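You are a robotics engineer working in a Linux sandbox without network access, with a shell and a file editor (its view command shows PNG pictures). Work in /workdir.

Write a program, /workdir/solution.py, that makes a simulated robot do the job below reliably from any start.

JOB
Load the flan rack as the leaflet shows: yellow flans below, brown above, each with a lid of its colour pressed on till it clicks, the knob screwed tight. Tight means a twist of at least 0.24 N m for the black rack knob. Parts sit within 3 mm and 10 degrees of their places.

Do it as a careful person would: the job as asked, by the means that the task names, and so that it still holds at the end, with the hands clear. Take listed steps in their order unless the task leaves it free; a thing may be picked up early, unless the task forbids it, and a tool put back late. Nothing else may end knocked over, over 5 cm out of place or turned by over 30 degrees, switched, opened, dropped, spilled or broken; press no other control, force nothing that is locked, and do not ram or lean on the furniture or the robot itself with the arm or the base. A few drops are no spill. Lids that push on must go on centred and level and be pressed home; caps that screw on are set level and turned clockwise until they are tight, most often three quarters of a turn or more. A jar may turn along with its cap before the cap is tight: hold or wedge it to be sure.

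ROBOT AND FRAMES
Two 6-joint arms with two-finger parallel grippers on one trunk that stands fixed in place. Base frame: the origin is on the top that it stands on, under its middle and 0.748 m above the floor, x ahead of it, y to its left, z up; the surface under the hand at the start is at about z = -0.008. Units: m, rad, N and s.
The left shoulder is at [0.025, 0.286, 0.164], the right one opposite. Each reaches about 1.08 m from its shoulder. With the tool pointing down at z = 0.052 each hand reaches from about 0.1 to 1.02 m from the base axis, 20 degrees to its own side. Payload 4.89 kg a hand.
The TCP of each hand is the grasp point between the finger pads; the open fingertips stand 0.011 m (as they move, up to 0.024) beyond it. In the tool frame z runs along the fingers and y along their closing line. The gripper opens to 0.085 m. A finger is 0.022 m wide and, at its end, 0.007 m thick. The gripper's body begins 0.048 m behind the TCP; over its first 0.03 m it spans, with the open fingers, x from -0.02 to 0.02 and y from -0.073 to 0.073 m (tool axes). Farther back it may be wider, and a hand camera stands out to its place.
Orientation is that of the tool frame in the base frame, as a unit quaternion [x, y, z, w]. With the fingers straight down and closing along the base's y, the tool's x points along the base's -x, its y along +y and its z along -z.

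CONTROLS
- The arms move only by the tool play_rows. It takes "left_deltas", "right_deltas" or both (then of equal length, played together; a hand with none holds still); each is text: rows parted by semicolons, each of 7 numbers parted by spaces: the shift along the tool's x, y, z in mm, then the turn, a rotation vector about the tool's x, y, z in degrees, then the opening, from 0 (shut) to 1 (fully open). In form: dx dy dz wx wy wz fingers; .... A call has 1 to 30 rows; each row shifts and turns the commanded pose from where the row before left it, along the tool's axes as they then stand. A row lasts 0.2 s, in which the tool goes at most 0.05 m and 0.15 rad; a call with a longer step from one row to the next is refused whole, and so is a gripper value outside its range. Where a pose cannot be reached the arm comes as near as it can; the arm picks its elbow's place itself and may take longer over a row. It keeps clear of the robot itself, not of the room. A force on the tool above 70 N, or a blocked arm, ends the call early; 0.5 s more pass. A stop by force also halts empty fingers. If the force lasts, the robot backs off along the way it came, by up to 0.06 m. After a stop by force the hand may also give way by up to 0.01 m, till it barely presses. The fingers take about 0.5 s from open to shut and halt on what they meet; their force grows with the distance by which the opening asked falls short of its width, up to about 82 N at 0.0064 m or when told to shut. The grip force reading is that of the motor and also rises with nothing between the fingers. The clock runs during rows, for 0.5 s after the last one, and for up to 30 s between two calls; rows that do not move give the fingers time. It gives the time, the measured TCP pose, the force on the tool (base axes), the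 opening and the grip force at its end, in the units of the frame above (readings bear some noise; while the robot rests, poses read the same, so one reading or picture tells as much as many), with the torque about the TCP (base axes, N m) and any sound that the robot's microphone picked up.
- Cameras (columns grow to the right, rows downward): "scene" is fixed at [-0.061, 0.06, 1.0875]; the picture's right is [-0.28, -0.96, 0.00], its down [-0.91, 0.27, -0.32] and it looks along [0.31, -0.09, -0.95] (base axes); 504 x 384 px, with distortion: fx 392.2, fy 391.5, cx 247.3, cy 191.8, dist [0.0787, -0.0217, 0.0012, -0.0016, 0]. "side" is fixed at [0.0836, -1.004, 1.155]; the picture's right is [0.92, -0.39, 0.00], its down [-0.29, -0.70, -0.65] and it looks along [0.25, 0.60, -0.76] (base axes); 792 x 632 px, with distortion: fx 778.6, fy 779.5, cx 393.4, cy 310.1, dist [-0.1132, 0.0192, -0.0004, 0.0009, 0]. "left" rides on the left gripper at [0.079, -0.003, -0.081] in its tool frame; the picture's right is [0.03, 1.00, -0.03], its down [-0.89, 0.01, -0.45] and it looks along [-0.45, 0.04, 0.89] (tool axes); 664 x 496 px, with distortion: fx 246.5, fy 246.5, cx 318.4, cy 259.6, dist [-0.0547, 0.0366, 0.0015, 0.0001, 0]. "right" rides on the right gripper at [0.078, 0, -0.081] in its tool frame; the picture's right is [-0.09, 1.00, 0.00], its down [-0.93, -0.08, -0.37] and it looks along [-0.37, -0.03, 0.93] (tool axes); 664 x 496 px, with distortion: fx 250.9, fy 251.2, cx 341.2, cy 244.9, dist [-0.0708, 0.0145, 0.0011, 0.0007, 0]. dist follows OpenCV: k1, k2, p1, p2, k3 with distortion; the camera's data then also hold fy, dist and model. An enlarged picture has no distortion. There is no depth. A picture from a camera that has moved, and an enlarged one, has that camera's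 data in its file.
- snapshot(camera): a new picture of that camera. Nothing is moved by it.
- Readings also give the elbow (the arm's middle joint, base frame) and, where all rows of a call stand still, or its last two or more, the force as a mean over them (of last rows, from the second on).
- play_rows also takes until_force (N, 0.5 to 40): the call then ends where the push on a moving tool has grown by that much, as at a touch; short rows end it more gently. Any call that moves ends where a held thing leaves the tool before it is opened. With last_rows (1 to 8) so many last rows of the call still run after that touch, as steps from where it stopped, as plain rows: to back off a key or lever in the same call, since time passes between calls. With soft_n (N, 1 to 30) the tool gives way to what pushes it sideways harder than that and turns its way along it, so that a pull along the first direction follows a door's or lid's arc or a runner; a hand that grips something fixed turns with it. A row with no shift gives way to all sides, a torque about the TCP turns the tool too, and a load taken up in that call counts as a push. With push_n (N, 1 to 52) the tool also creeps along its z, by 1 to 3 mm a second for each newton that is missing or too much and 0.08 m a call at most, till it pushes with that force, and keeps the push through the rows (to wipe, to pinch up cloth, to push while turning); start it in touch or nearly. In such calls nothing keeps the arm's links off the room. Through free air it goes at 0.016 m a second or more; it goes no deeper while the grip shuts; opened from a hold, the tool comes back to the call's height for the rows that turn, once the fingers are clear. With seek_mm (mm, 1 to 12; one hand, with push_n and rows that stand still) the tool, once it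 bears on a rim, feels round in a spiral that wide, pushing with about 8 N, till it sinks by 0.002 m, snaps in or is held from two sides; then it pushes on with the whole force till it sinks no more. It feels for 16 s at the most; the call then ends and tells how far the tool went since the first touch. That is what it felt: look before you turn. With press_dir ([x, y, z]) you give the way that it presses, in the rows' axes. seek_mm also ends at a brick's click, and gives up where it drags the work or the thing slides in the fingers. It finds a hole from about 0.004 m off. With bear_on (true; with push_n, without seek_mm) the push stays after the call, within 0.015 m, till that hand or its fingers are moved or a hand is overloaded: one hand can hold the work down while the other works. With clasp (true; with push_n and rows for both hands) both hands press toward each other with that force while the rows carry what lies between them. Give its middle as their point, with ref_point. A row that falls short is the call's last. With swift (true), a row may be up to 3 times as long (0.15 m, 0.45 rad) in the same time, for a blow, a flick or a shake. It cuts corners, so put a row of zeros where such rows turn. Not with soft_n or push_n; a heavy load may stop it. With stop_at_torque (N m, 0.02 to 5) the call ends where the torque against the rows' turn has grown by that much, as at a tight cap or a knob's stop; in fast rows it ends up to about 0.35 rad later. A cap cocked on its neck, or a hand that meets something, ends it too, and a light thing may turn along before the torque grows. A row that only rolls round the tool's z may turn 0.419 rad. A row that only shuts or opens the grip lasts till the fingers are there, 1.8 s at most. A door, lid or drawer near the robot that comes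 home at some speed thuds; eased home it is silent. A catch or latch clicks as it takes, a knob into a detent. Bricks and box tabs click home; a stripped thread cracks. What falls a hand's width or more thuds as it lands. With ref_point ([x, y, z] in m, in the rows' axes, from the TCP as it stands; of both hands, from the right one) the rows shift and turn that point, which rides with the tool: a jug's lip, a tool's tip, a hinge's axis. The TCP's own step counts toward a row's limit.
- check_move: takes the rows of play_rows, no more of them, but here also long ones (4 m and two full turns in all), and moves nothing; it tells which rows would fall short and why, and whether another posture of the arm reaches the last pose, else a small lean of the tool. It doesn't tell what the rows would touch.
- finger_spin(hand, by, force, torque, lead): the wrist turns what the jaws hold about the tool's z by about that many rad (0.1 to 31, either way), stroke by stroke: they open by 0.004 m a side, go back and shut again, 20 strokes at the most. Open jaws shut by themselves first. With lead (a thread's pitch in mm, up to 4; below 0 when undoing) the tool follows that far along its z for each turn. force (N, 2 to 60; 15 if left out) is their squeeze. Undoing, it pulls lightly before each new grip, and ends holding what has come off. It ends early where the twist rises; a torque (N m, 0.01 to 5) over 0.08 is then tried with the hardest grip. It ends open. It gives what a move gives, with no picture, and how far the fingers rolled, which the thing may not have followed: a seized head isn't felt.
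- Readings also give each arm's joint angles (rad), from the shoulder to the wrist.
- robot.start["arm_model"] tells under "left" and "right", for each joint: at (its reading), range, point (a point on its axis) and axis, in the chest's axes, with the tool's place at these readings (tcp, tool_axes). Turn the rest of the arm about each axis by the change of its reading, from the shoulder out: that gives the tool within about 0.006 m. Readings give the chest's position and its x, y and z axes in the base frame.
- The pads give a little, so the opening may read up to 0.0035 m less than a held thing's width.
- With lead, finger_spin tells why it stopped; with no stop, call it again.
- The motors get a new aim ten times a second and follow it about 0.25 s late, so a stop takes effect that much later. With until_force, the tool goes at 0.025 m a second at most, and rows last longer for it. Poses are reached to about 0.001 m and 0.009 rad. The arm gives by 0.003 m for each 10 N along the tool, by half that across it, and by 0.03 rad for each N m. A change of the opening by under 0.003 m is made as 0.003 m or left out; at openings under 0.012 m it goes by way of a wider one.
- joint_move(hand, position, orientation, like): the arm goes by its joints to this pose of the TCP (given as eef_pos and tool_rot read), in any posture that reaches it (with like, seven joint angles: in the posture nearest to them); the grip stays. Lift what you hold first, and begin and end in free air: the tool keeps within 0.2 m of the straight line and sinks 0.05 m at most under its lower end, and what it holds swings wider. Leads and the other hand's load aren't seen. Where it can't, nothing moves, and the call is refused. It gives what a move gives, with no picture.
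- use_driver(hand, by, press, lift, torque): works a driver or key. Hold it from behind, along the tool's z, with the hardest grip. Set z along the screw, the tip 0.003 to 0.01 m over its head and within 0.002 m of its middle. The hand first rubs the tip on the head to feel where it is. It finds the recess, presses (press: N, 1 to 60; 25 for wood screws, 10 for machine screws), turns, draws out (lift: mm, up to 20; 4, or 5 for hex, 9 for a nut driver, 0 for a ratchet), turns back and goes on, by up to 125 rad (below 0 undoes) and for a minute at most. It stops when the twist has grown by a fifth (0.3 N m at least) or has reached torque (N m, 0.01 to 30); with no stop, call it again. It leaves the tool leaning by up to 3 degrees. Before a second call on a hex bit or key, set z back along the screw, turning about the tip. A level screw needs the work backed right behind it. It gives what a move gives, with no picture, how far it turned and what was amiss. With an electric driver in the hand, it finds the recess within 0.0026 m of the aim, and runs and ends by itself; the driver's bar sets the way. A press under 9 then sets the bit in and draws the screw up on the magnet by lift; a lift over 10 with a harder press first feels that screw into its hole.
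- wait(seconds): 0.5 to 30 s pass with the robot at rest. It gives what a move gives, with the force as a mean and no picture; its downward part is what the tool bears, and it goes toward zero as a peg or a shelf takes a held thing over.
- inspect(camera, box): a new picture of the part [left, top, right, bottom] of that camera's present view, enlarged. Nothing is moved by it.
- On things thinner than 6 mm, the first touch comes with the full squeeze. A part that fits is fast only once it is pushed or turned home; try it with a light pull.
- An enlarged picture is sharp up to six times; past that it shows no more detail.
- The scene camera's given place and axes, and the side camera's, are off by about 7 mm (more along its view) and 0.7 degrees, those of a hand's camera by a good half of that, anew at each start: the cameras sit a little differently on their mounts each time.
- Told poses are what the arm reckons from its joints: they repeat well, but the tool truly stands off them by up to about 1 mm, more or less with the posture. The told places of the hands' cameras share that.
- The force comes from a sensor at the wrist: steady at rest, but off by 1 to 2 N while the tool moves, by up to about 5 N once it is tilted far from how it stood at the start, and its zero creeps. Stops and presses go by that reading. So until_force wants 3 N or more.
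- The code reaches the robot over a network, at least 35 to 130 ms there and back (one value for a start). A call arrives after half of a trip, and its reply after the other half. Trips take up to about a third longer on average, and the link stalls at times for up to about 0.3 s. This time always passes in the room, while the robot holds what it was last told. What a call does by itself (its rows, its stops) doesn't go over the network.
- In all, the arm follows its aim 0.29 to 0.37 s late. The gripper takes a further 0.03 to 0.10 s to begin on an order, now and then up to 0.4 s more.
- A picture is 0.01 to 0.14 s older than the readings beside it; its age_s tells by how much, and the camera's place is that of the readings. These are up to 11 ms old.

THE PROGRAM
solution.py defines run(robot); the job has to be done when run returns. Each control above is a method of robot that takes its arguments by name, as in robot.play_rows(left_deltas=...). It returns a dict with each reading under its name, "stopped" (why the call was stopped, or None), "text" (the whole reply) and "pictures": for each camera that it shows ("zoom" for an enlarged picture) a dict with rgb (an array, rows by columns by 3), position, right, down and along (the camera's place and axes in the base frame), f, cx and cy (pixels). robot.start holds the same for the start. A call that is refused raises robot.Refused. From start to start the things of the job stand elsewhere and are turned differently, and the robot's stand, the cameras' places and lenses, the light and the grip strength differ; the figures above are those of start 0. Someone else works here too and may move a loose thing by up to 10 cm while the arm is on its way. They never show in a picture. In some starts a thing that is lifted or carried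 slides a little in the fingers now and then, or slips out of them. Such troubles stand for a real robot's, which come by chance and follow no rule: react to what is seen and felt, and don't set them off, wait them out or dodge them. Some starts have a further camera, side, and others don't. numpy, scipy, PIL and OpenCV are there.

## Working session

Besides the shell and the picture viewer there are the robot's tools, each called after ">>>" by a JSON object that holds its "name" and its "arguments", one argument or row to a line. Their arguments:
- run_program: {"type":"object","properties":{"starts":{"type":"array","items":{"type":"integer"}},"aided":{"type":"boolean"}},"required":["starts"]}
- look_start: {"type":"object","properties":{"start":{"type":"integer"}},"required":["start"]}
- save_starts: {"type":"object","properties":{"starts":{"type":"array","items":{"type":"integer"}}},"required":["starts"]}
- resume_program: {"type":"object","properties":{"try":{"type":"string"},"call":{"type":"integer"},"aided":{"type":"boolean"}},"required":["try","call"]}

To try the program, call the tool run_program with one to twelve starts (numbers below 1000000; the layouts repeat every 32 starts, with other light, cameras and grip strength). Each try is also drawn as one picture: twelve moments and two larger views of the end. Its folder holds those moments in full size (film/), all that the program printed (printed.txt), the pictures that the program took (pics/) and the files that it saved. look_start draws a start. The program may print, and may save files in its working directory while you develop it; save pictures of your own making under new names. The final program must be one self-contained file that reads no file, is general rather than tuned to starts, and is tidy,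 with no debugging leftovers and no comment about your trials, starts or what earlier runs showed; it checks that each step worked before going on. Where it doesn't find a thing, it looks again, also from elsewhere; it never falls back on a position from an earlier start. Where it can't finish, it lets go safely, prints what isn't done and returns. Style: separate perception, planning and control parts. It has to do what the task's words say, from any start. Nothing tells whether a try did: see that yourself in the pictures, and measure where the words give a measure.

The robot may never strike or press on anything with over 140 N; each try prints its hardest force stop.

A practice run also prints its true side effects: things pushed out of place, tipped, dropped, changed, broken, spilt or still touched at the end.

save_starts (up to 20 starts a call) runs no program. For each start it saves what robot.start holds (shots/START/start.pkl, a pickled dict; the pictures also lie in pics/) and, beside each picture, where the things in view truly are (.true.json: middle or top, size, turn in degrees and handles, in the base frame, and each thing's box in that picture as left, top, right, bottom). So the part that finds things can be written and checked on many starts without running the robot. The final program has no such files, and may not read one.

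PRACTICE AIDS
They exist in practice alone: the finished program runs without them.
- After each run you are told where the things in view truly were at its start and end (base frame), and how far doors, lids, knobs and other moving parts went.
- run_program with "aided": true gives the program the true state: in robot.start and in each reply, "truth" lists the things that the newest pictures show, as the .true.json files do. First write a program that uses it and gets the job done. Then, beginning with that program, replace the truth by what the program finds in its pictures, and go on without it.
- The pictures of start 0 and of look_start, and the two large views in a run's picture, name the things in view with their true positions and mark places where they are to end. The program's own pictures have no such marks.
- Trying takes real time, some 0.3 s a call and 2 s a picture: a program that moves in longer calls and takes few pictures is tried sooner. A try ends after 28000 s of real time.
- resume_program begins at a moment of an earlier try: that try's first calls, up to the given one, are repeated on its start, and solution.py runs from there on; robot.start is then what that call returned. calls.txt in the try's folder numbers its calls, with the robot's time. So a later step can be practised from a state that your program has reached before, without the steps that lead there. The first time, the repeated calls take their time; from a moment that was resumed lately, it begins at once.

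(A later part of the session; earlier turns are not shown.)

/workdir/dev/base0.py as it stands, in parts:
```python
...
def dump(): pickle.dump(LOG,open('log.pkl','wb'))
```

View /workdir/dev/m.png

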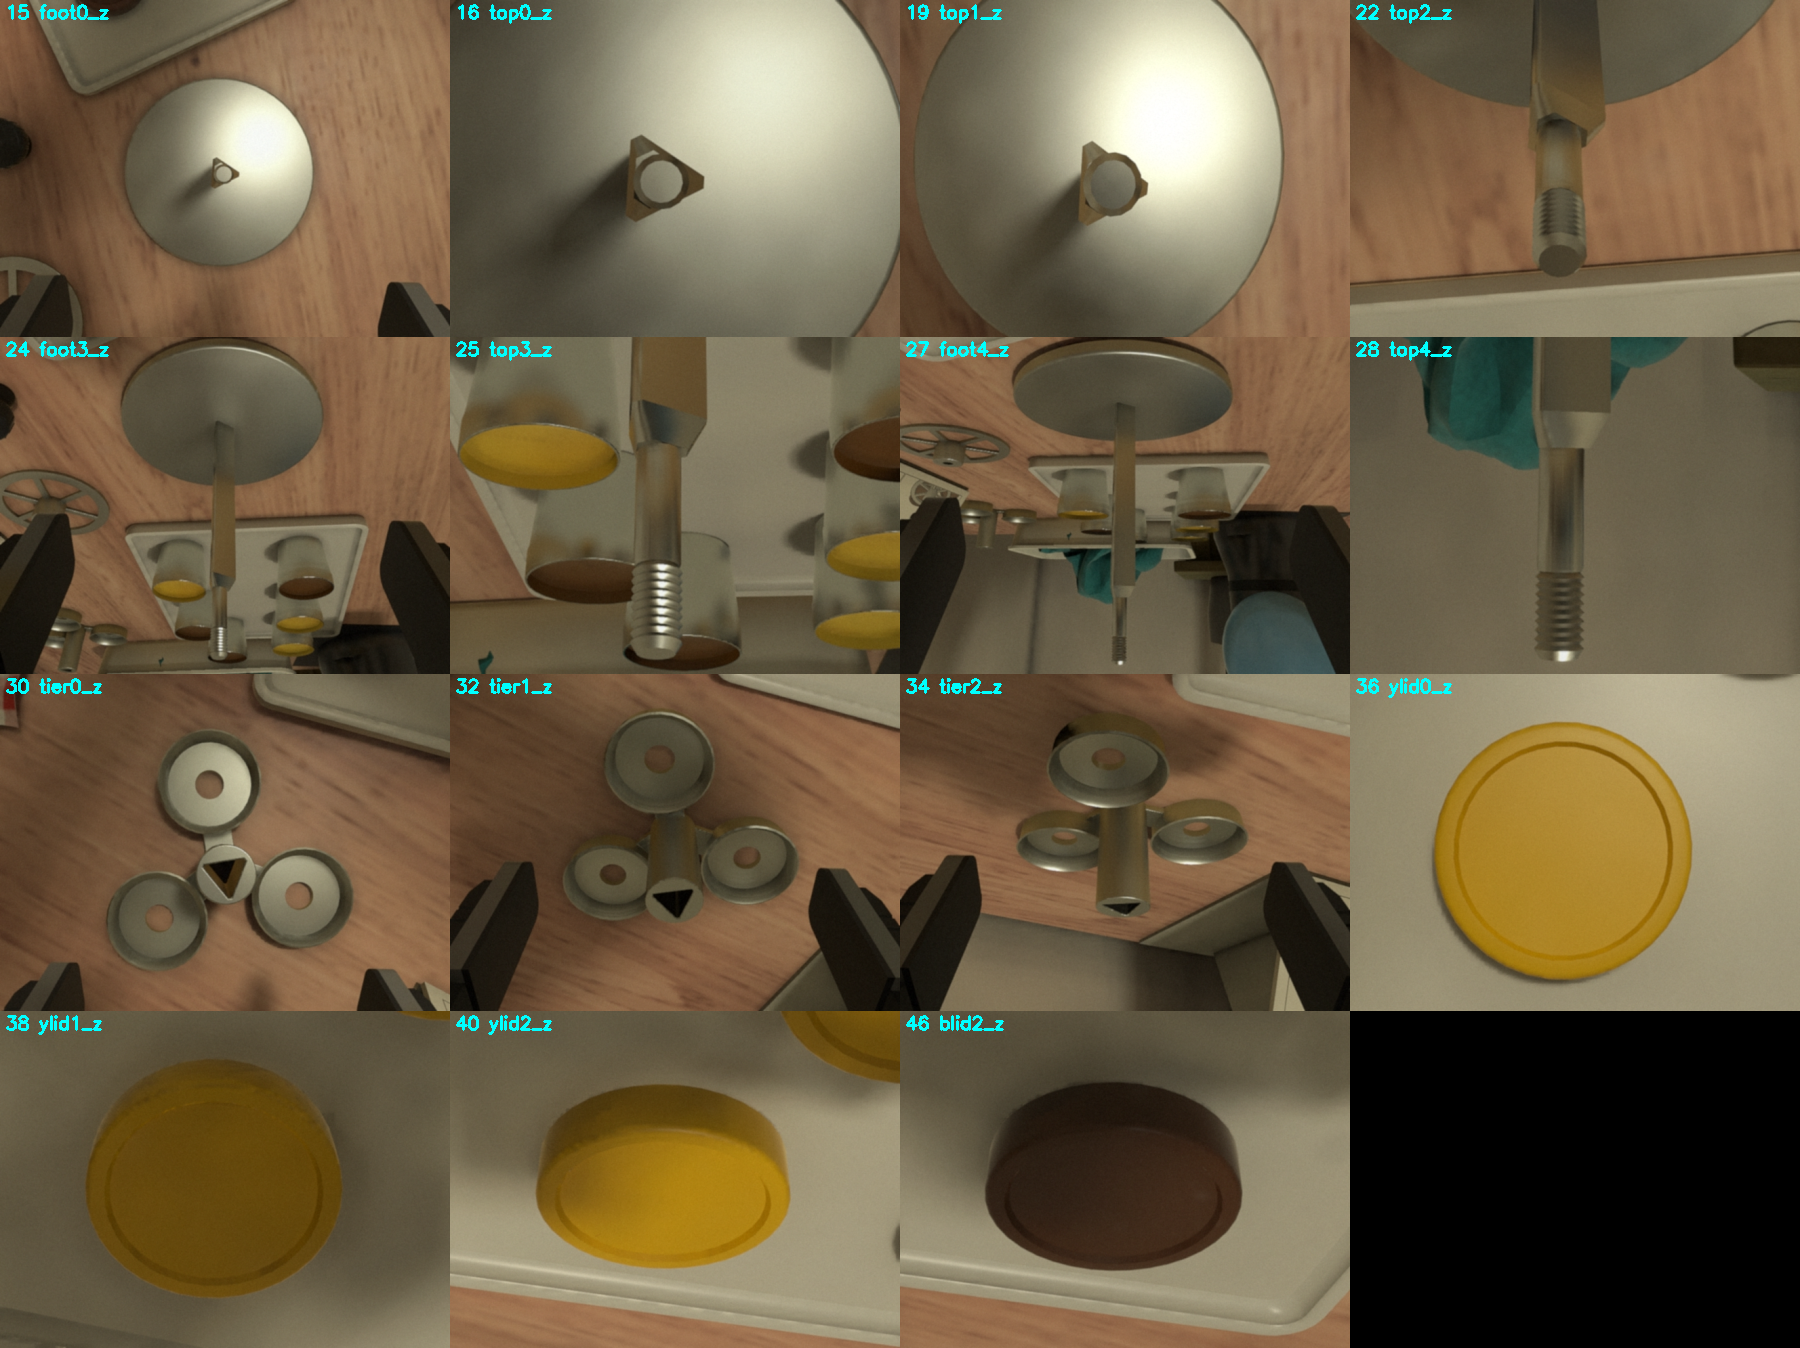

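View /workdir/dev/m2.png

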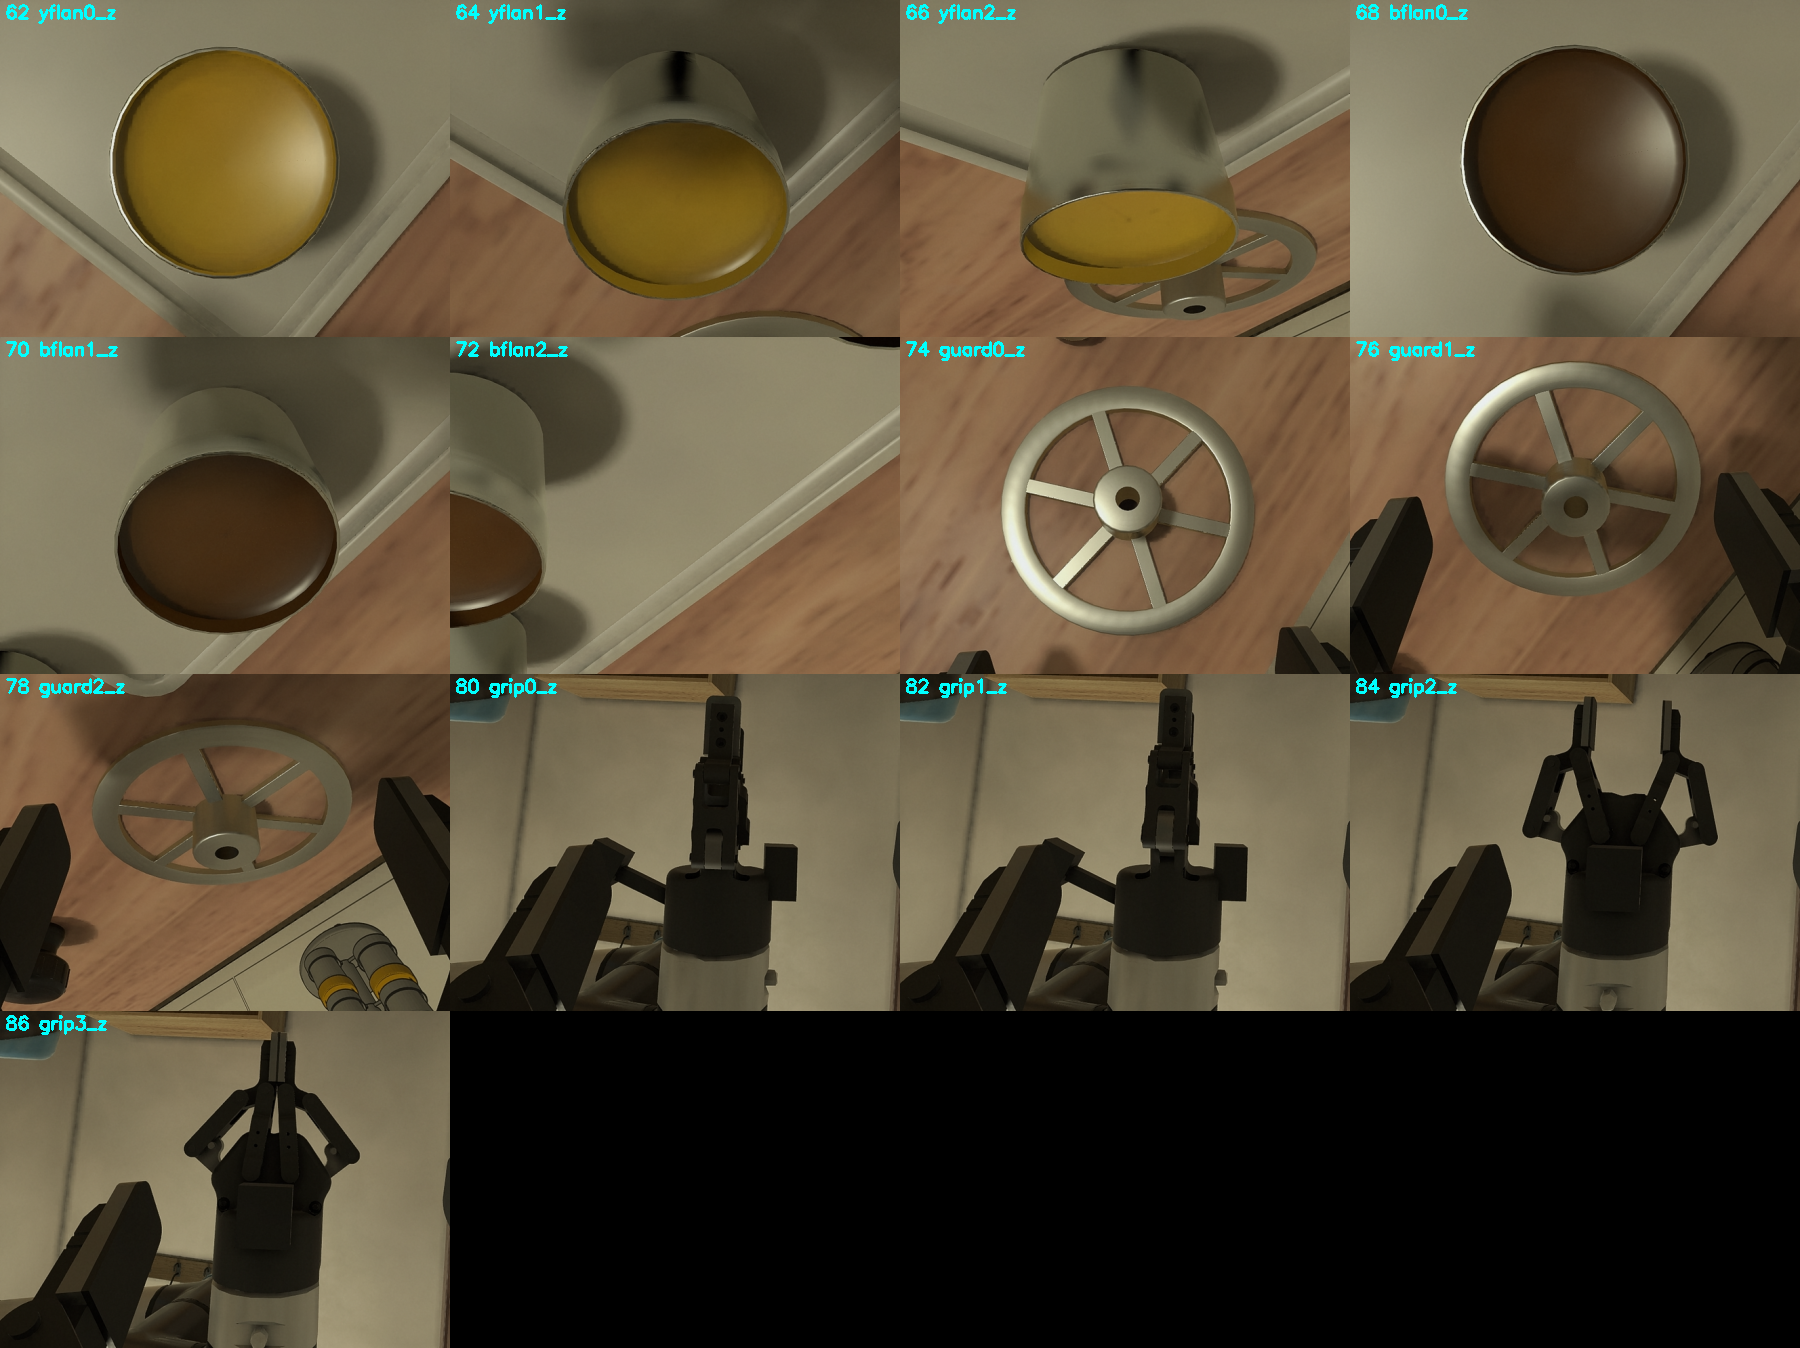

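```bash
cd /workdir; cat > dev/summ2.py <<'E'
import pickle,json,glob,numpy as np,cv2,sys
from scipy.spatial.transform import Rotation as Rot
np.set_printoptions(precision=3,suppress=True,linewidth=200)
rows=[]
def truth(s):
    T={}
    for f in glob.glob(f'shots/{s}/pics/*.true.json'):
        for t in json.load(open(f))['things']: T[(t['name'],tuple(t['centre']))]=t
    return list(T.values())
if __name__=='__main__':
  A={}
  for s in range(32):
    d=pickle.load(open(f'shots/{s}/start.pkl','rb')); T=truth(s)
    for side in ('left','right'):
        c=d['pictures'][side]; R=Rot.from_quat(d[side+'_tool_rot']).inv()
        rows.append([*R.apply(c['position']-d[side+'_eef_pos']),*R.apply(c['along']),*R.apply(c['right']),c['f'],c['cx'],c['cy'],*c['dist'][:2]])
    for t in T: A.setdefault(t['name'].split()[-1]+('L' if 'tier' in t['name'] and t['centre'][1]>0 else ''),[]).append(t['centre'])
    l=sorted([(round(np.hypot(t['centre'][0]-.06,t['centre'][1]+.42),3).item(),t['centre'][:2],t['tilt']) for t in T if t['name'].endswith('lid')])[:2]
    f=sorted([(round(np.hypot(t['centre'][0]-.06,t['centre'][1]-.42),3).item(),t['centre'][:2]) for t in T if t['name'].endswith('flan')])[:1]
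    P=np.array([t['centre'][:2] for t in T if t['name'].endswith('flan')]); D=np.linalg.norm(P[:,None]-P,axis=2)+np.eye(6)
    P=np.array([t['centre'][:2] for t in T if t['name'].endswith('lid')]); D2=np.linalg.norm(P[:,None]-P,axis=2)+np.eye(6)
    print(s,l,f,D.min().round(3),D2.min().round(3),[t['name'][-3:] for t in T if t['tilt']],d['arm_model']['right']['point'][0][:2])
  rows=np.array(rows); print(rows.min(0)); print(rows.max(0))
  for k,v in A.items(): print(k,np.min(v,0),np.max(v,0))
E
python3 dev/summ2.py
```

```text
0 [(0.159, [0.163, -0.299], 0), (0.23, [0.289, -0.437], 0)] [(0.214, [0.205, 0.262])] 0.088 0.077 [] [0.06, -0.42]
1 [(0.289, [0.312, -0.279], 0), (0.289, [0.341, -0.352], 0)] [(0.214, [0.234, 0.296])] 0.082 0.079 [] [0.06, -0.42]
2 [(0.154, [0.205, -0.471], 0), (0.172, [0.223, -0.364], 0)] [(0.291, [0.28, 0.23])] 0.067 0.07 [] [0.06, -0.42]
3 [(0.134, [0.194, -0.414], 0), (0.205, [0.219, -0.291], 0)] [(0.274, [0.255, 0.228])] 0.068 0.085 [] [0.06, -0.42]
4 [(0.179, [0.17, -0.279], 0), (0.254, [0.278, -0.289], 0)] [(0.258, [0.317, 0.397])] 0.062 0.07 [] [0.06, -0.42]
5 [(0.227, [0.207, -0.247], 0), (0.281, [0.301, -0.275], 0)] [(0.19, [0.218, 0.314])] 0.083 0.07 [] [0.06, -0.42]
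6 [(0.144, [0.131, -0.295], 0), (0.185, [0.211, -0.313], 0)] [(0.249, [0.297, 0.345])] 0.073 0.074 ['lan'] [0.06, -0.42]
7 [(0.247, [0.236, -0.247], 0), (0.28, [0.339, -0.394], 0)] [(0.201, [0.221, 0.3])] 0.084 0.079 [] [0.06, -0.42]
8 [(0.207, [0.267, -0.406], 0), (0.271, [0.27, -0.249], 0)] [(0.199, [0.198, 0.276])] 0.081 0.067 [] [0.06, -0.42]
9 [(0.169, [0.166, -0.289], 0), (0.276, [0.242, -0.212], 0)] [(0.279, [0.322, 0.323])] 0.074 0.078 [] [0.06, -0.42]
10 [(0.172, [0.178, -0.295], 0), (0.196, [0.242, -0.346], 0)] [(0.258, [0.304, 0.337])] 0.059 0.082 ['lid'] [0.06, -0.42]
11 [(0.159, [0.08, -0.262], 0), (0.162, [0.172, -0.303], 0)] [(0.275, [0.291, 0.271])] 0.071 0.08 [] [0.06, -0.42]
12 [(0.17, [0.209, -0.338], 9), (0.265, [0.303, -0.314], 0)] [(0.268, [0.32, 0.356])] 0.077 0.068 ['lid'] [0.06, -0.42]
13 [(0.195, [0.122, -0.235], 0), (0.228, [0.224, -0.261], 0)] [(0.218, [0.277, 0.398])] 0.063 0.073 [] [0.06, -0.42]
14 [(0.217, [0.276, -0.395], 7), (0.228, [0.246, -0.289], 0)] [(0.217, [0.226, 0.28])] 0.064 0.079 ['lid'] [0.06, -0.42]
15 [(0.16, [0.204, -0.351], 0), (0.181, [0.137, -0.256], 0)] [(0.258, [0.31, 0.358])] 0.065 0.069 [] [0.06, -0.42]
16 [(0.211, [0.268, -0.387], 0), (0.265, [0.285, -0.28], 0)] [(0.286, [0.303, 0.27])] 0.063 0.074 ['lan'] [0.06, -0.42]
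17 [(0.182, [0.242, -0.418], 0), (0.227, [0.244, -0.287], 0)] [(0.214, [0.243, 0.309])] 0.062 0.074 ['lan'] [0.06, -0.42]
18 [(0.157, [0.163, -0.301], 8), (0.26, [0.279, -0.279], 0)] [(0.247, [0.283, 0.313])] 0.075 0.082 ['lid'] [0.06, -0.42]
19 [(0.142, [0.198, -0.387], 0), (0.221, [0.275, -0.368], 0)] [(0.251, [0.262, 0.271])] 0.064 0.071 [] [0.06, -0.42]
20 [(0.145, [0.098, -0.28], 0), (0.207, [0.222, -0.291], 0)] [(0.177, [0.236, 0.406])] 0.091 0.073 [] [0.06, -0.42]
21 [(0.191, [0.147, -0.25], 0), (0.209, [0.237, -0.309], 0)] [(0.287, [0.334, 0.336])] 0.066 0.076 ['lan'] [0.06, -0.42]
22 [(0.151, [0.195, -0.352], 0), (0.154, [0.214, -0.429], 0)] [(0.226, [0.231, 0.272])] 0.094 0.066 [] [0.06, -0.42]
23 [(0.177, [0.213, -0.332], 0), (0.2, [0.26, -0.426], 0)] [(0.176, [0.161, 0.276])] 0.073 0.078 ['lid'] [0.06, -0.42]
24 [(0.19, [0.236, -0.348], 0), (0.192, [0.25, -0.445], 0)] [(0.322, [0.313, 0.221])] 0.071 0.066 ['lid', 'lid'] [0.06, -0.42]
25 [(0.27, [0.294, -0.286], 0), (0.277, [0.331, -0.363], 0)] [(0.155, [0.175, 0.316])] 0.094 0.078 [] [0.06, -0.42]
26 [(0.151, [0.175, -0.322], 0), (0.27, [0.258, -0.237], 0)] [(0.19, [0.247, 0.385])] 0.065 0.08 [] [0.06, -0.42]
27 [(0.183, [0.155, -0.264], 0), (0.239, [0.252, -0.278], 0)] [(0.207, [0.251, 0.339])] 0.074 0.073 [] [0.06, -0.42]
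28 [(0.187, [0.243, -0.383], 0), (0.269, [0.323, -0.362], 0)] [(0.229, [0.234, 0.271])] 0.078 0.077 [] [0.06, -0.42]
29 [(0.17, [0.229, -0.434], 0), (0.204, [0.243, -0.33], 0)] [(0.302, [0.275, 0.208])] 0.077 0.069 [] [0.06, -0.42]
30 [(0.244, [0.284, -0.322], 0), (0.266, [0.259, -0.244], 0)] [(0.206, [0.262, 0.38])] 0.084 0.073 [] [0.06, -0.42]
31 [(0.203, [0.248, -0.344], 6), (0.243, [0.215, -0.233], 0)] [(0.203, [0.248, 0.343])] 0.066 0.069 ['lid'] [0.06, -0.42]
[  0.075  -0.007  -0.084  -0.502  -0.069   0.865  -0.109   0.993  -0.075 195.2   314.8   233.1    -0.111  -0.019]
[  0.086   0.006  -0.075  -0.349   0.068   0.937   0.115   1.      0.081 357.3   351.9   261.1    -0.039   0.053]
foot [ 0.203 -0.108  0.062] [0.319 0.075 0.075]
tierL [0.447 0.148 0.016] [0.639 0.35  0.027]
tier [ 0.383 -0.486  0.016] [ 0.626 -0.274  0.027]
flan [0.161 0.014 0.016] [0.449 0.439 0.027]
guard [ 0.381 -0.102 -0.001] [0.485 0.123 0.008]
lid [ 0.08  -0.471 -0.004] [ 0.457 -0.076  0.014]
```

>>> {"name": "save_starts", "arguments": {
  "starts": [35,40,67]
}}

```text
shots/35: start.pkl, pics/000_scene.true.json, pics/000_right.true.json, pics/000_left.true.json, pics/000_side.true.json
shots/40: start.pkl, pics/000_scene.true.json, pics/000_right.true.json, pics/000_left.true.json, pics/000_side.true.json
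shots/67: start.pkl, pics/000_scene.true.json, pics/000_right.true.json, pics/000_left.true.json, pics/000_side.true.json
```

```bash
cd /workdir; python3 -c "
import sys; sys.path.insert(0,'dev')
from summ2 import *
for s in (3,35,67):
    print(s,[(t['name'][:6],t['centre'],t['yaw'],t['size'][0]) for t in sorted(truth(s),key=lambda t:(t['name'],t['centre']))][::3])
    d=pickle.load(open(f'shots/{s}/start.pkl','rb')); print([(k,c['f']) for k,c in d['pictures'].items()])
fs=[];ims=[]
for s in range(32):
    d=pickle.load(open(f'shots/{s}/start.pkl','rb')); fs.append((d['pictures']['left']['f'],d['pictures']['right']['f']))
    if s in (1,3,6,10,11,13,16,17,21,24,26,29): ims.append(cv2.resize(d['pictures']['right' if s%2 else 'left']['rgb'][:,:,::-1],(450,336),interpolation=cv2.INTER_AREA))
print(fs)
cv2.imwrite('dev/m.png',np.vstack([np.hstack(ims[i:i+4]) for i in range(0,12,4)]))
"
```

```text
3 [('brown ', [0.194, -0.414, 0.005], -107.0, 0.055), ('coffee', [0.255, 0.228, 0.025], 162.0, 0.049), ('egg fl', [0.241, 0.058, 0.025], -101.0, 0.049), ('rack f', [0.285, -0.063, 0.073], -78.0, 0.133), ('three-', [0.558, 0.229, 0.026], -65.0, 0.126), ('yellow', [0.328, -0.435, 0.011], 75.0, 0.055)]
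[('scene', 435.8), ('right', 251.7), ('left', 244.8), ('side', 786.4)]
35 [('brown ', [0.194, -0.415, 0.005], -107.0, 0.055), ('coffee', [0.255, 0.228, 0.025], 162.0, 0.049), ('egg fl', [0.241, 0.058, 0.025], -101.0, 0.049), ('rack f', [0.285, -0.063, 0.073], -78.0, 0.133), ('three-', [0.558, 0.229, 0.026], -65.0, 0.126), ('yellow', [0.327, -0.435, 0.011], 75.0, 0.055)]
[('scene', 333.7), ('right', 248.8), ('left', 246.2), ('side', 786.4)]
67 [('brown ', [0.194, -0.414, 0.005], -107.0, 0.055), ('coffee', [0.255, 0.228, 0.025], 162.0, 0.049), ('egg fl', [0.241, 0.058, 0.025], -101.0, 0.049), ('rack f', [0.285, -0.063, 0.073], -78.0, 0.133), ('three-', [0.558, 0.229, 0.026], -65.0, 0.126), ('yellow', [0.328, -0.435, 0.011], 75.0, 0.055)]
[('scene', 381.6), ('right', 222.2), ('left', 335.0), ('side', 748.3)]
[(246.5, 250.9), (227.5, 253.4), (255.9, 260.0), (244.8, 251.7), (213.8, 264.9), (269.1, 210.8), (244.0, 209.0), (248.5, 228.1), (231.4, 216.0), (212.8, 242.6), (225.8, 199.7), (273.2, 218.8), (234.0, 240.9), (235.0, 215.9), (249.6, 229.6), (240.9, 351.9), (224.4, 211.8), (230.9, 281.1), (228.6, 253.2), (357.3, 248.9), (223.0, 225.4), (275.7, 256.9), (264.4, 228.3), (244.7, 304.5), (195.2, 232.3), (245.1, 213.7), (268.8, 221.3), (244.8, 223.9), (238.4, 221.4), (277.9, 282.3), (218.2, 263.2), (244.2, 288.2)]
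```

View /workdir/dev/m.png

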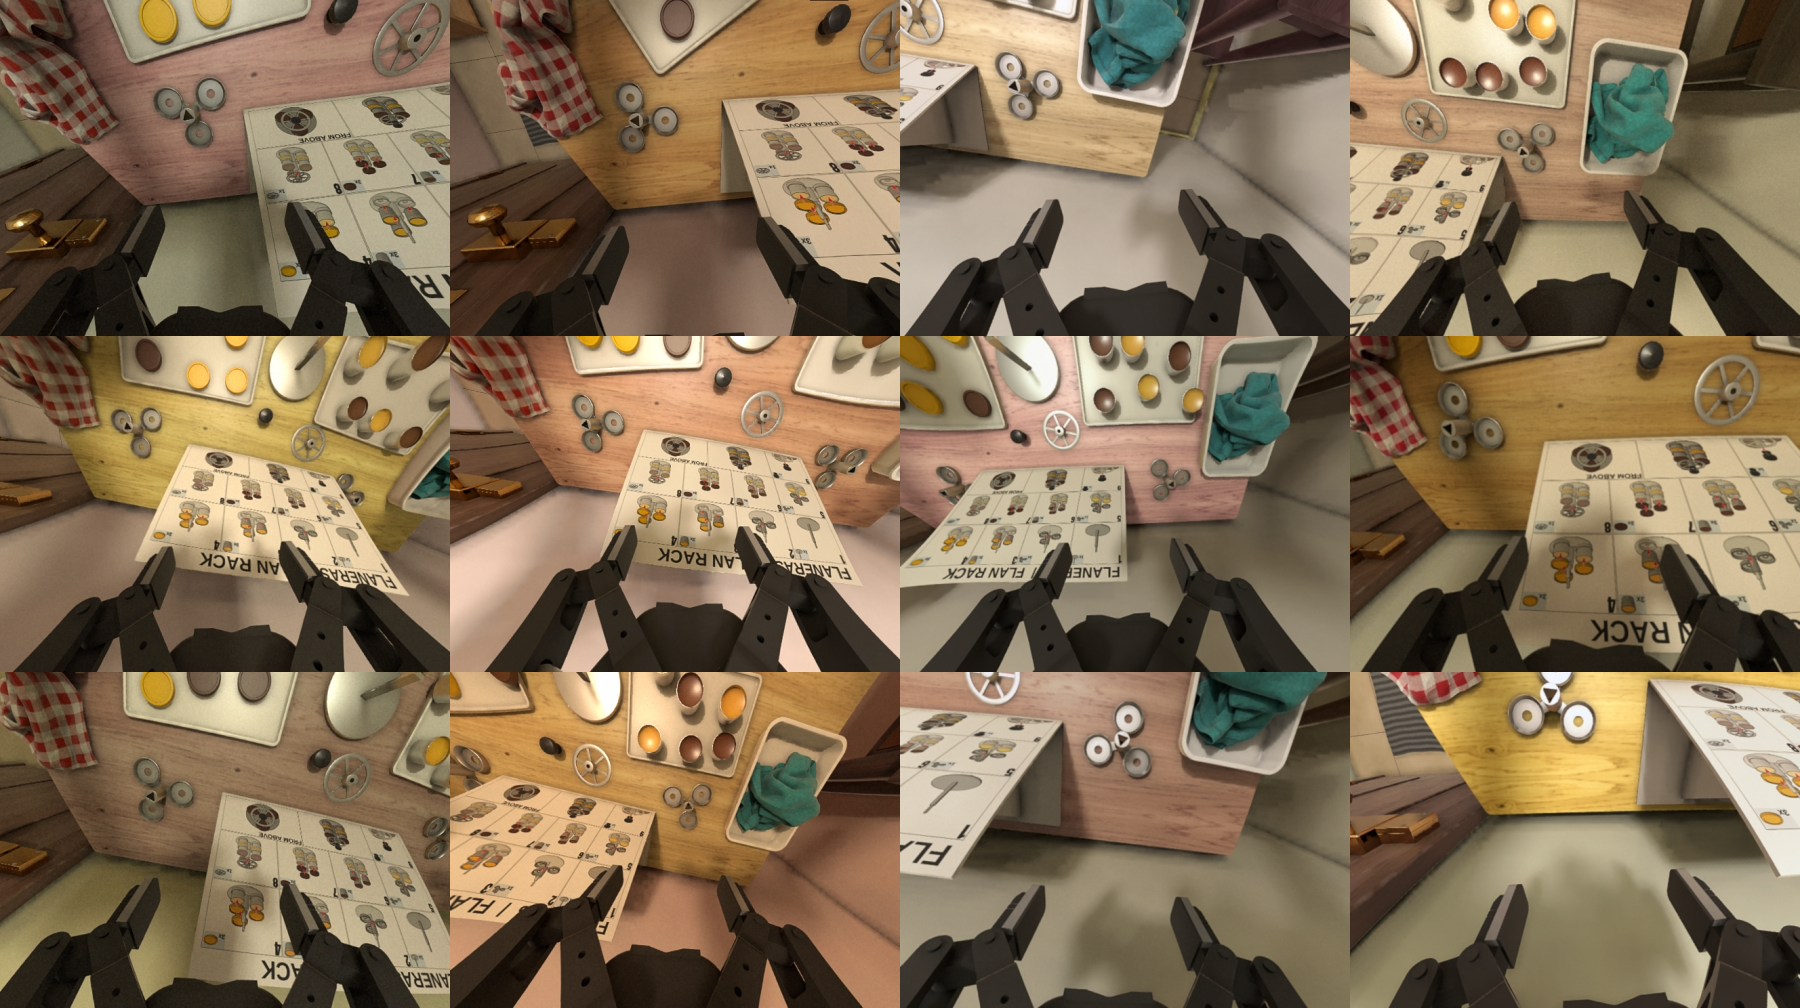

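```bash
cd /workdir; mkdir -p src; cat > dev/cal0.py <<'E'
import numpy as np, cv2, pickle, sys, time
from scipy.spatial.transform import Rotation as Rot
from scipy.optimize import least_squares
np.set_printoptions(precision=3,suppress=True,linewidth=200)
class View:
    def __init__(s,c,corr=np.zeros(6)):
        s.c=c; s.rgb=c['rgb']; s.f=np.array([c['f'],c.get('fy',c['f'])]); s.pp=np.array([c['cx'],c['cy']]); s.dist=np.array(c.get('dist',np.zeros(5)),float)
        s.R0=Rot.from_matrix(np.column_stack([c['right'],c['down'],c['along']])).as_matrix(); s.p0=np.array(c['position']); s.set(corr)
    def set(s,corr):
        s.p=s.p0+s.R0@corr[:3]; s.R=s.R0@Rot.from_rotvec(corr[3:6]).as_matrix()
    def proj(s,P):
        d=(np.asarray(P)-s.p)@s.R; z=np.maximum(d[...,2],1e-3); x=d[...,0]/z; y=d[...,1]/z; r=np.minimum(x*x+y*y,5); k=s.dist
        a=1+k[0]*r+k[1]*r*r
        return np.stack([x*a+2*k[2]*x*y+k[3]*(r+2*x*x),y*a+k[2]*(r+2*y*y)+2*k[3]*x*y],-1)*s.f+s.pp
    def norm(s,u):
        K=np.array([[s.f[0],0,s.pp[0]],[0,s.f[1],s.pp[1]],[0,0,1]])
        n=cv2.undistortPointsIter(np.asarray(u,float).reshape(-1,1,2),K,s.dist,None,None,(3,30,1e-9)).reshape(-1,2)
        return np.c_[n,np.ones(len(n))]
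    def warp(s,P):
        u=s.proj(P).astype(np.float32); return cv2.remap(s.rgb,u[...,0],u[...,1],cv2.INTER_CUBIC)
def grid(c,half,res,z):
    a=np.arange(-half,half,res); X,Y=np.meshgrid(a+c[0],a+c[1]); return np.stack([X,Y,np.full_like(X,z)],-1)
def tracks(V,c,half=0.25,res=0.0007,z=0.0):
    G=grid(c,half,res,z); ims=[]
    for v in V:
        g=v.warp(G).astype(np.float32).sum(2); ok=cv2.erode((g>0).astype(np.uint8),np.ones((25,25)))
        g=np.log(cv2.GaussianBlur(g,(0,0),1.0)+20); h=g-cv2.GaussianBlur(g,(0,0),5); h=h/np.sqrt(cv2.GaussianBlur(h*h,(0,0),8)+0.01**2)
        ims.append(np.clip(128+50*h*ok,0,255).astype(np.uint8))
    cv2.imwrite('dev/m.png',np.hstack(ims[:3]))
    p0=cv2.goodFeaturesToTrack(ims[0],600,0.02,12,blockSize=15)
    N=np.full((len(V),len(p0),3),np.nan)
    for i,v in enumerate(V):
        p,st,_=cv2.calcOpticalFlowPyrLK(ims[0],ims[i],p0,None,winSize=(31,31),maxLevel=3)
        ok=st.ravel()>0
        for k in np.flatnonzero(ok):
            a=cv2.getRectSubPix(ims[0],(31,31),tuple(p0[k,0].tolist())); b=cv2.getRectSubPix(ims[i],(31,31),tuple(p[k,0].tolist()))
            ok[k]=cv2.matchTemplate(a,b,cv2.TM_CCOEFF_NORMED)[0,0]>0.8 and b.std()>5
        P=np.c_[p[:,0]*res+np.array(c[:2])-half,np.full(len(p),z)]
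        d=(P-v.p)@v.R; N[i,ok]=(d/np.linalg.norm(d,axis=1,keepdims=True))[ok]
    N=N[:,np.isfinite(N[...,0]).sum(0)>=3]; print('tracks',np.isfinite(N[...,0]).sum(1))
    return N
def tri(V,N,off=None):
    W=np.isfinite(N[...,0]); D=np.einsum('vij,vnj->vni',np.array([v.R for v in V]),np.nan_to_num(N)); O=np.array([v.p for v in V])
    if off is not None: O=O+off
    M=(np.eye(3)-D[...,None]*D[...,None,:])*W[...,None,None]
    X=np.linalg.solve(M.sum(0),np.einsum('vnij,vj->ni',M,O)[...,None])[...,0]
    return X,np.einsum('vnij,vnj->vni',M,X[None]-O[:,None]),W
def calib(V,N,free=0):
    def f(x):
        for v in V: v.set(x[:6])
        X,r,W=tri(V,N,x[6:].reshape(-1,3) if free else None)
        return np.r_[r[W].ravel()/2e-4,x[:3]/0.01,x[3:6]/0.02,x[6:]/(free or 1)]
    x=least_squares(f,np.zeros(6+(3*len(V) if free else 0)),loss='cauchy',x_scale=1e-3).x
    f(x); X,r,W=tri(V,N,x[6:].reshape(-1,3) if free else None)
    good=np.linalg.norm(r,axis=2).max(0)<6e-4; z=np.median(X[good,2]); t=good&(abs(X[:,2]-z)<0.0015)
    pl=np.linalg.lstsq(np.c_[X[t,:2]-X[t,:2].mean(0),np.ones(t.sum())],X[t,2],rcond=None)[0]
    print('corr mm',x[:3]*1e3,'deg',np.degrees(x[3:6]),'med res',np.median(np.linalg.norm(r[W],axis=1))*1e3,'z',z*1e3,'plane',pl*1e3,t.sum())
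    print(np.array([np.median(r[i][W[i]],0) for i in range(len(V))]).T*1e3 if not free else x[6:].reshape(-1,3).T*1e3)
    return x[:6]
if __name__=='__main__':
    L=pickle.load(open('runs/004_start8/log.pkl','rb')); C={}
    for side,sg in (('right',-1),('left',1)):
        for suf in (False,True):
            V=[View(e['pic']) for e in L if e['side']==side and e['tag'].startswith('cal') and e['tag'].endswith('_z')==suf]
            N=tracks(V,[0.37,-0.058+sg*0.14]); C[side]=calib(V,N); 
            if suf: calib(V,N,3e-4)
    pickle.dump(C,open('dev/corr8.pkl','wb'))
E
python3 dev/cal0.py
```

```text
tracks [72 45 48 39 58 30 22]
corr mm [ 2.558 -0.456 -1.618] deg [ 0.302  0.045 -0.114] med res 0.4504366949295996 z -0.6109579150064377 plane [-1.53  -2.605 -1.316] 17
[[-0.076  0.008 -0.074  0.061 -0.039  0.142  0.163]
 [ 0.107 -0.031 -0.014  0.02  -0.21  -0.097  0.249]
 [ 0.02  -0.014 -0.036  0.029 -0.014 -0.066  0.108]]
tracks [302 253 191 170 214 184 147]
corr mm [ 1.908 -0.062 -1.79 ] deg [ 0.409  0.074 -0.11 ] med res 0.35823910048227287 z -1.0242858121439087 plane [-2.955 -0.814 -1.297] 105
[[-0.094  0.02  -0.097  0.016  0.013  0.109  0.134]
 [ 0.118  0.002 -0.068 -0.075 -0.155 -0.107  0.173]
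 [-0.     0.011 -0.028 -0.022 -0.027  0.047  0.043]]
corr mm [-17.115  50.904   2.551] deg [-0. -0.  0.] med res 6.603997796031184e-05 z 345.84774932816197 plane [-45.016 -35.882 345.848] 302
[[ -68.03  -119.578   34.864   -0.001  -35.679   86.665   37.308]
 [  67.287  -32.486   -0.004   -0.009    0.009   16.789 -135.822]
 [ -28.214   -7.072   13.209   12.653    0.001   21.035  -27.701]]
tracks [409 322 304 350 352 289 183]
corr mm [1.67  3.489 0.486] deg [ 0.34  -0.278 -0.406] med res 0.2455180123417983 z -0.5936657100106013 plane [-2.804 -1.154 -0.675] 238
[[-0.03   0.029 -0.132 -0.094  0.133  0.038  0.054]
 [-0.128  0.007 -0.012 -0.169  0.108  0.244 -0.024]
 [ 0.029 -0.016 -0.037 -0.027 -0.026  0.09   0.017]]
tracks [285 252 200 209 243 221 138]
corr mm [1.244 3.105 0.566] deg [ 0.346 -0.269 -0.417] med res 0.19809848413552758 z -0.6225443261730026 plane [-2.18  -1.207 -0.652] 186
[[-0.013  0.051 -0.112 -0.139  0.134  0.061 -0.019]
 [-0.086  0.022 -0.026 -0.177  0.071  0.174  0.026]
 [ 0.009 -0.011 -0.025  0.009 -0.026  0.078 -0.016]]
corr mm [  0.306  39.412 179.7  ] deg [-0.    -0.001  0.001] med res 0.0002880630451588546 z 183.9925498721039 plane [-26.571  14.354 183.993] 285
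[[-153.907 -137.651   -0.089    0.009   -9.847  -30.36     0.095]
 [ -54.96    45.476   -0.033   -0.082    0.532   -4.343  199.787]
 [ -37.421   -1.568   18.312   18.039    0.071   -5.17   -37.49 ]]
```

```bash
cd /workdir; cat > dev/meas.py <<'E'
import sys; sys.path.insert(0,'dev')
from cal0 import *
from scipy.optimize import minimize
from scipy.ndimage import map_coordinates, maximum_filter
L=pickle.load(open('runs/004_start8/log.pkl','rb')); C=pickle.load(open('dev/corr8.pkl','rb'))
def vw(i):
    v=View(L[i]['pic'],C[L[i]['side']]); v.im=cv2.GaussianBlur(np.log(v.rgb.astype(np.float32)+15),(0,0),0.8); return v
A=np.linspace(0,2*np.pi,180,endpoint=False)
def sc(v,x,y,z,r,h=1.0):
    u=v.proj(np.c_[x+r*np.cos(A),y+r*np.sin(A),0*A+z]); t=np.roll(u,-1,0)-np.roll(u,1,0); n=np.c_[t[:,1],-t[:,0]]/np.linalg.norm(t,axis=1)[:,None]
    g=lambda q:np.stack([map_coordinates(v.im[...,k],q.T[::-1],order=1,mode='nearest') for k in range(3)],1)
    d=np.linalg.norm(g(u+h*n)-g(u-h*n),axis=1); return np.mean(d/(d+0.2))
def best(V,x,y,z,r,dz=0.003,dr=0.002,dxy=0.002):
    rng=np.random.default_rng(0); out=[]
    for k in range(8):
        p0=np.array([x,y,z,r])+rng.uniform(-1,1,4)*[dxy,dxy,dz,dr]*(k>0)
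        for h in (4,1):
            o=minimize(lambda p:-np.mean([sc(v,*p,h) for v in V]),p0,method='Nelder-Mead',options=dict(initial_simplex=np.vstack([p0,p0+np.eye(4)*3e-4*h]),xatol=1e-5,fatol=1e-3)); p0=o.x
        out.append((round(-o.fun,2),*np.round(o.x*1e3,1)))
    for o in sorted(set(out),reverse=True)[:2]: print('   ',np.array(o))
    return np.array(max(out)[1:])/1e3
def ortho(v,o,ex,ey,half,px=600,step=5):
    a=(np.arange(px)/px*2-1)*half; X,Y=np.meshgrid(a,-a)
    im=v.warp(np.array(o)+X[...,None]*np.array(ex)+Y[...,None]*np.array(ey))[:,:,::-1]; im=np.clip((im/255.)**0.7*255,0,255).astype(np.uint8).copy(); ov=im.copy()
    for m in range(-200,201,step):
        q=int(round((m/1e3/half+1)/2*px))
        cv2.line(ov,(q,0),(q,px),(255,255,0),1); cv2.line(ov,(0,q),(px,q),(255,255,0),1)
    im=cv2.addWeighted(im,0.8,ov,0.2,0)
    for m in range(-200,201,2*step):
        q=int(round((m/1e3/half+1)/2*px)); cv2.putText(im,str(m),(q-8,10),0,0.35,(255,255,255),1); cv2.putText(im,str(-m),(0,q+3),0,0.35,(255,255,255),1)
    return im
def sideo(v,o,half,**k):
    d=np.array(o)-v.p; d[2]=0; d/=np.linalg.norm(d); return ortho(v,o,[d[1],-d[0],0],[0,0,1],half,**k)
if __name__=='__main__':
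    print('foot'); f=best([vw(i) for i in (15,18,21,24,27)],.289,-.058,.009,.066)
    print('tip'); t=best([vw(i) for i in (16,19,22,25)],f[0],f[1],.1445,.003,0.001,0.0005,0.0005)
    print('lid'); l=best([vw(i) for i in (36,38,40)],.407,-.27,.015,.027)
    print('lid in'); best([vw(i) for i in (36,38,40)],l[0],l[1],.016,.023,0.001,0.001,0.0003)
    print('flan'); fl=best([vw(i) for i in (62,64,66)],.322,.119,.045,.0245)
    print('guard'); V=[vw(i) for i in (74,76,78)]; g=best(V,.432,.054,.002,.049); best(V,g[0],g[1],.002,.040); best(V,g[0],g[1],.016,.012); best(V,g[0],g[1],.016,.0045,.001,.001,.0003)
    print('hub'); V=[vw(i) for i in (30,32,34)]; h=best(V,.582,-.321,.052,.012,dxy=0.012)
    ims=[sideo(vw(28),[f[0],f[1],.125],.025),ortho(vw(16),[f[0],f[1],.105],[1,0,0],[0,1,0],.012,step=1),sideo(vw(27),[f[0],f[1],.05],.08,step=10),ortho(vw(30),[.582,-.321,.010],[1,0,0],[0,1,0],.08,step=10),sideo(vw(66),[fl[0],fl[1],.025],.035),sideo(vw(40),[l[0],l[1],.01],.035)]
    cv2.imwrite('dev/m.png',np.vstack([np.hstack(ims[:3]),np.hstack(ims[3:])]))
E
time python3 dev/meas.py
```

```text
foot
    [  0.58 290.   -57.9    9.6   65.  ]
    [  0.58 290.   -58.     9.7   65.  ]
tip
    [  0.55 289.7  -57.7  143.9    2.8 ]
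    [  0.47 289.8  -57.7  144.8    3.7 ]
lid
    [   0.58  407.3  -270.5    15.3    26.4 ]
    [   0.38  407.4  -267.8    15.1    24.1 ]
lid in
    [   0.58  407.3  -270.5    15.3    26.4 ]
    [   0.51  407.4  -270.5    16.2    22.4 ]
flan
    [  0.72 322.4  118.5   45.8   23.6 ]
    [  0.72 322.4  118.5   45.7   23.6 ]
guard
    [  0.57 432.5   54.1    2.    48.6 ]
    [  0.57 432.3   54.3    2.2   48.5 ]
    [  0.63 432.4   54.     2.    39.6 ]
    [  0.57 432.2   54.3   16.2   11.9 ]
    [  0.53 432.7   54.4   16.1   11.7 ]
    [  0.84 432.4   54.1   16.3    4.3 ]
    [  0.84 432.4   54.1   16.3    4.2 ]
hub
    [   0.66  588.8  -313.3    51.5     5.6 ]
    [   0.63  591.2  -314.5    55.6     0.  ]
real	0m8.879s
user	0m8.862s
sys	0m0.203s
```

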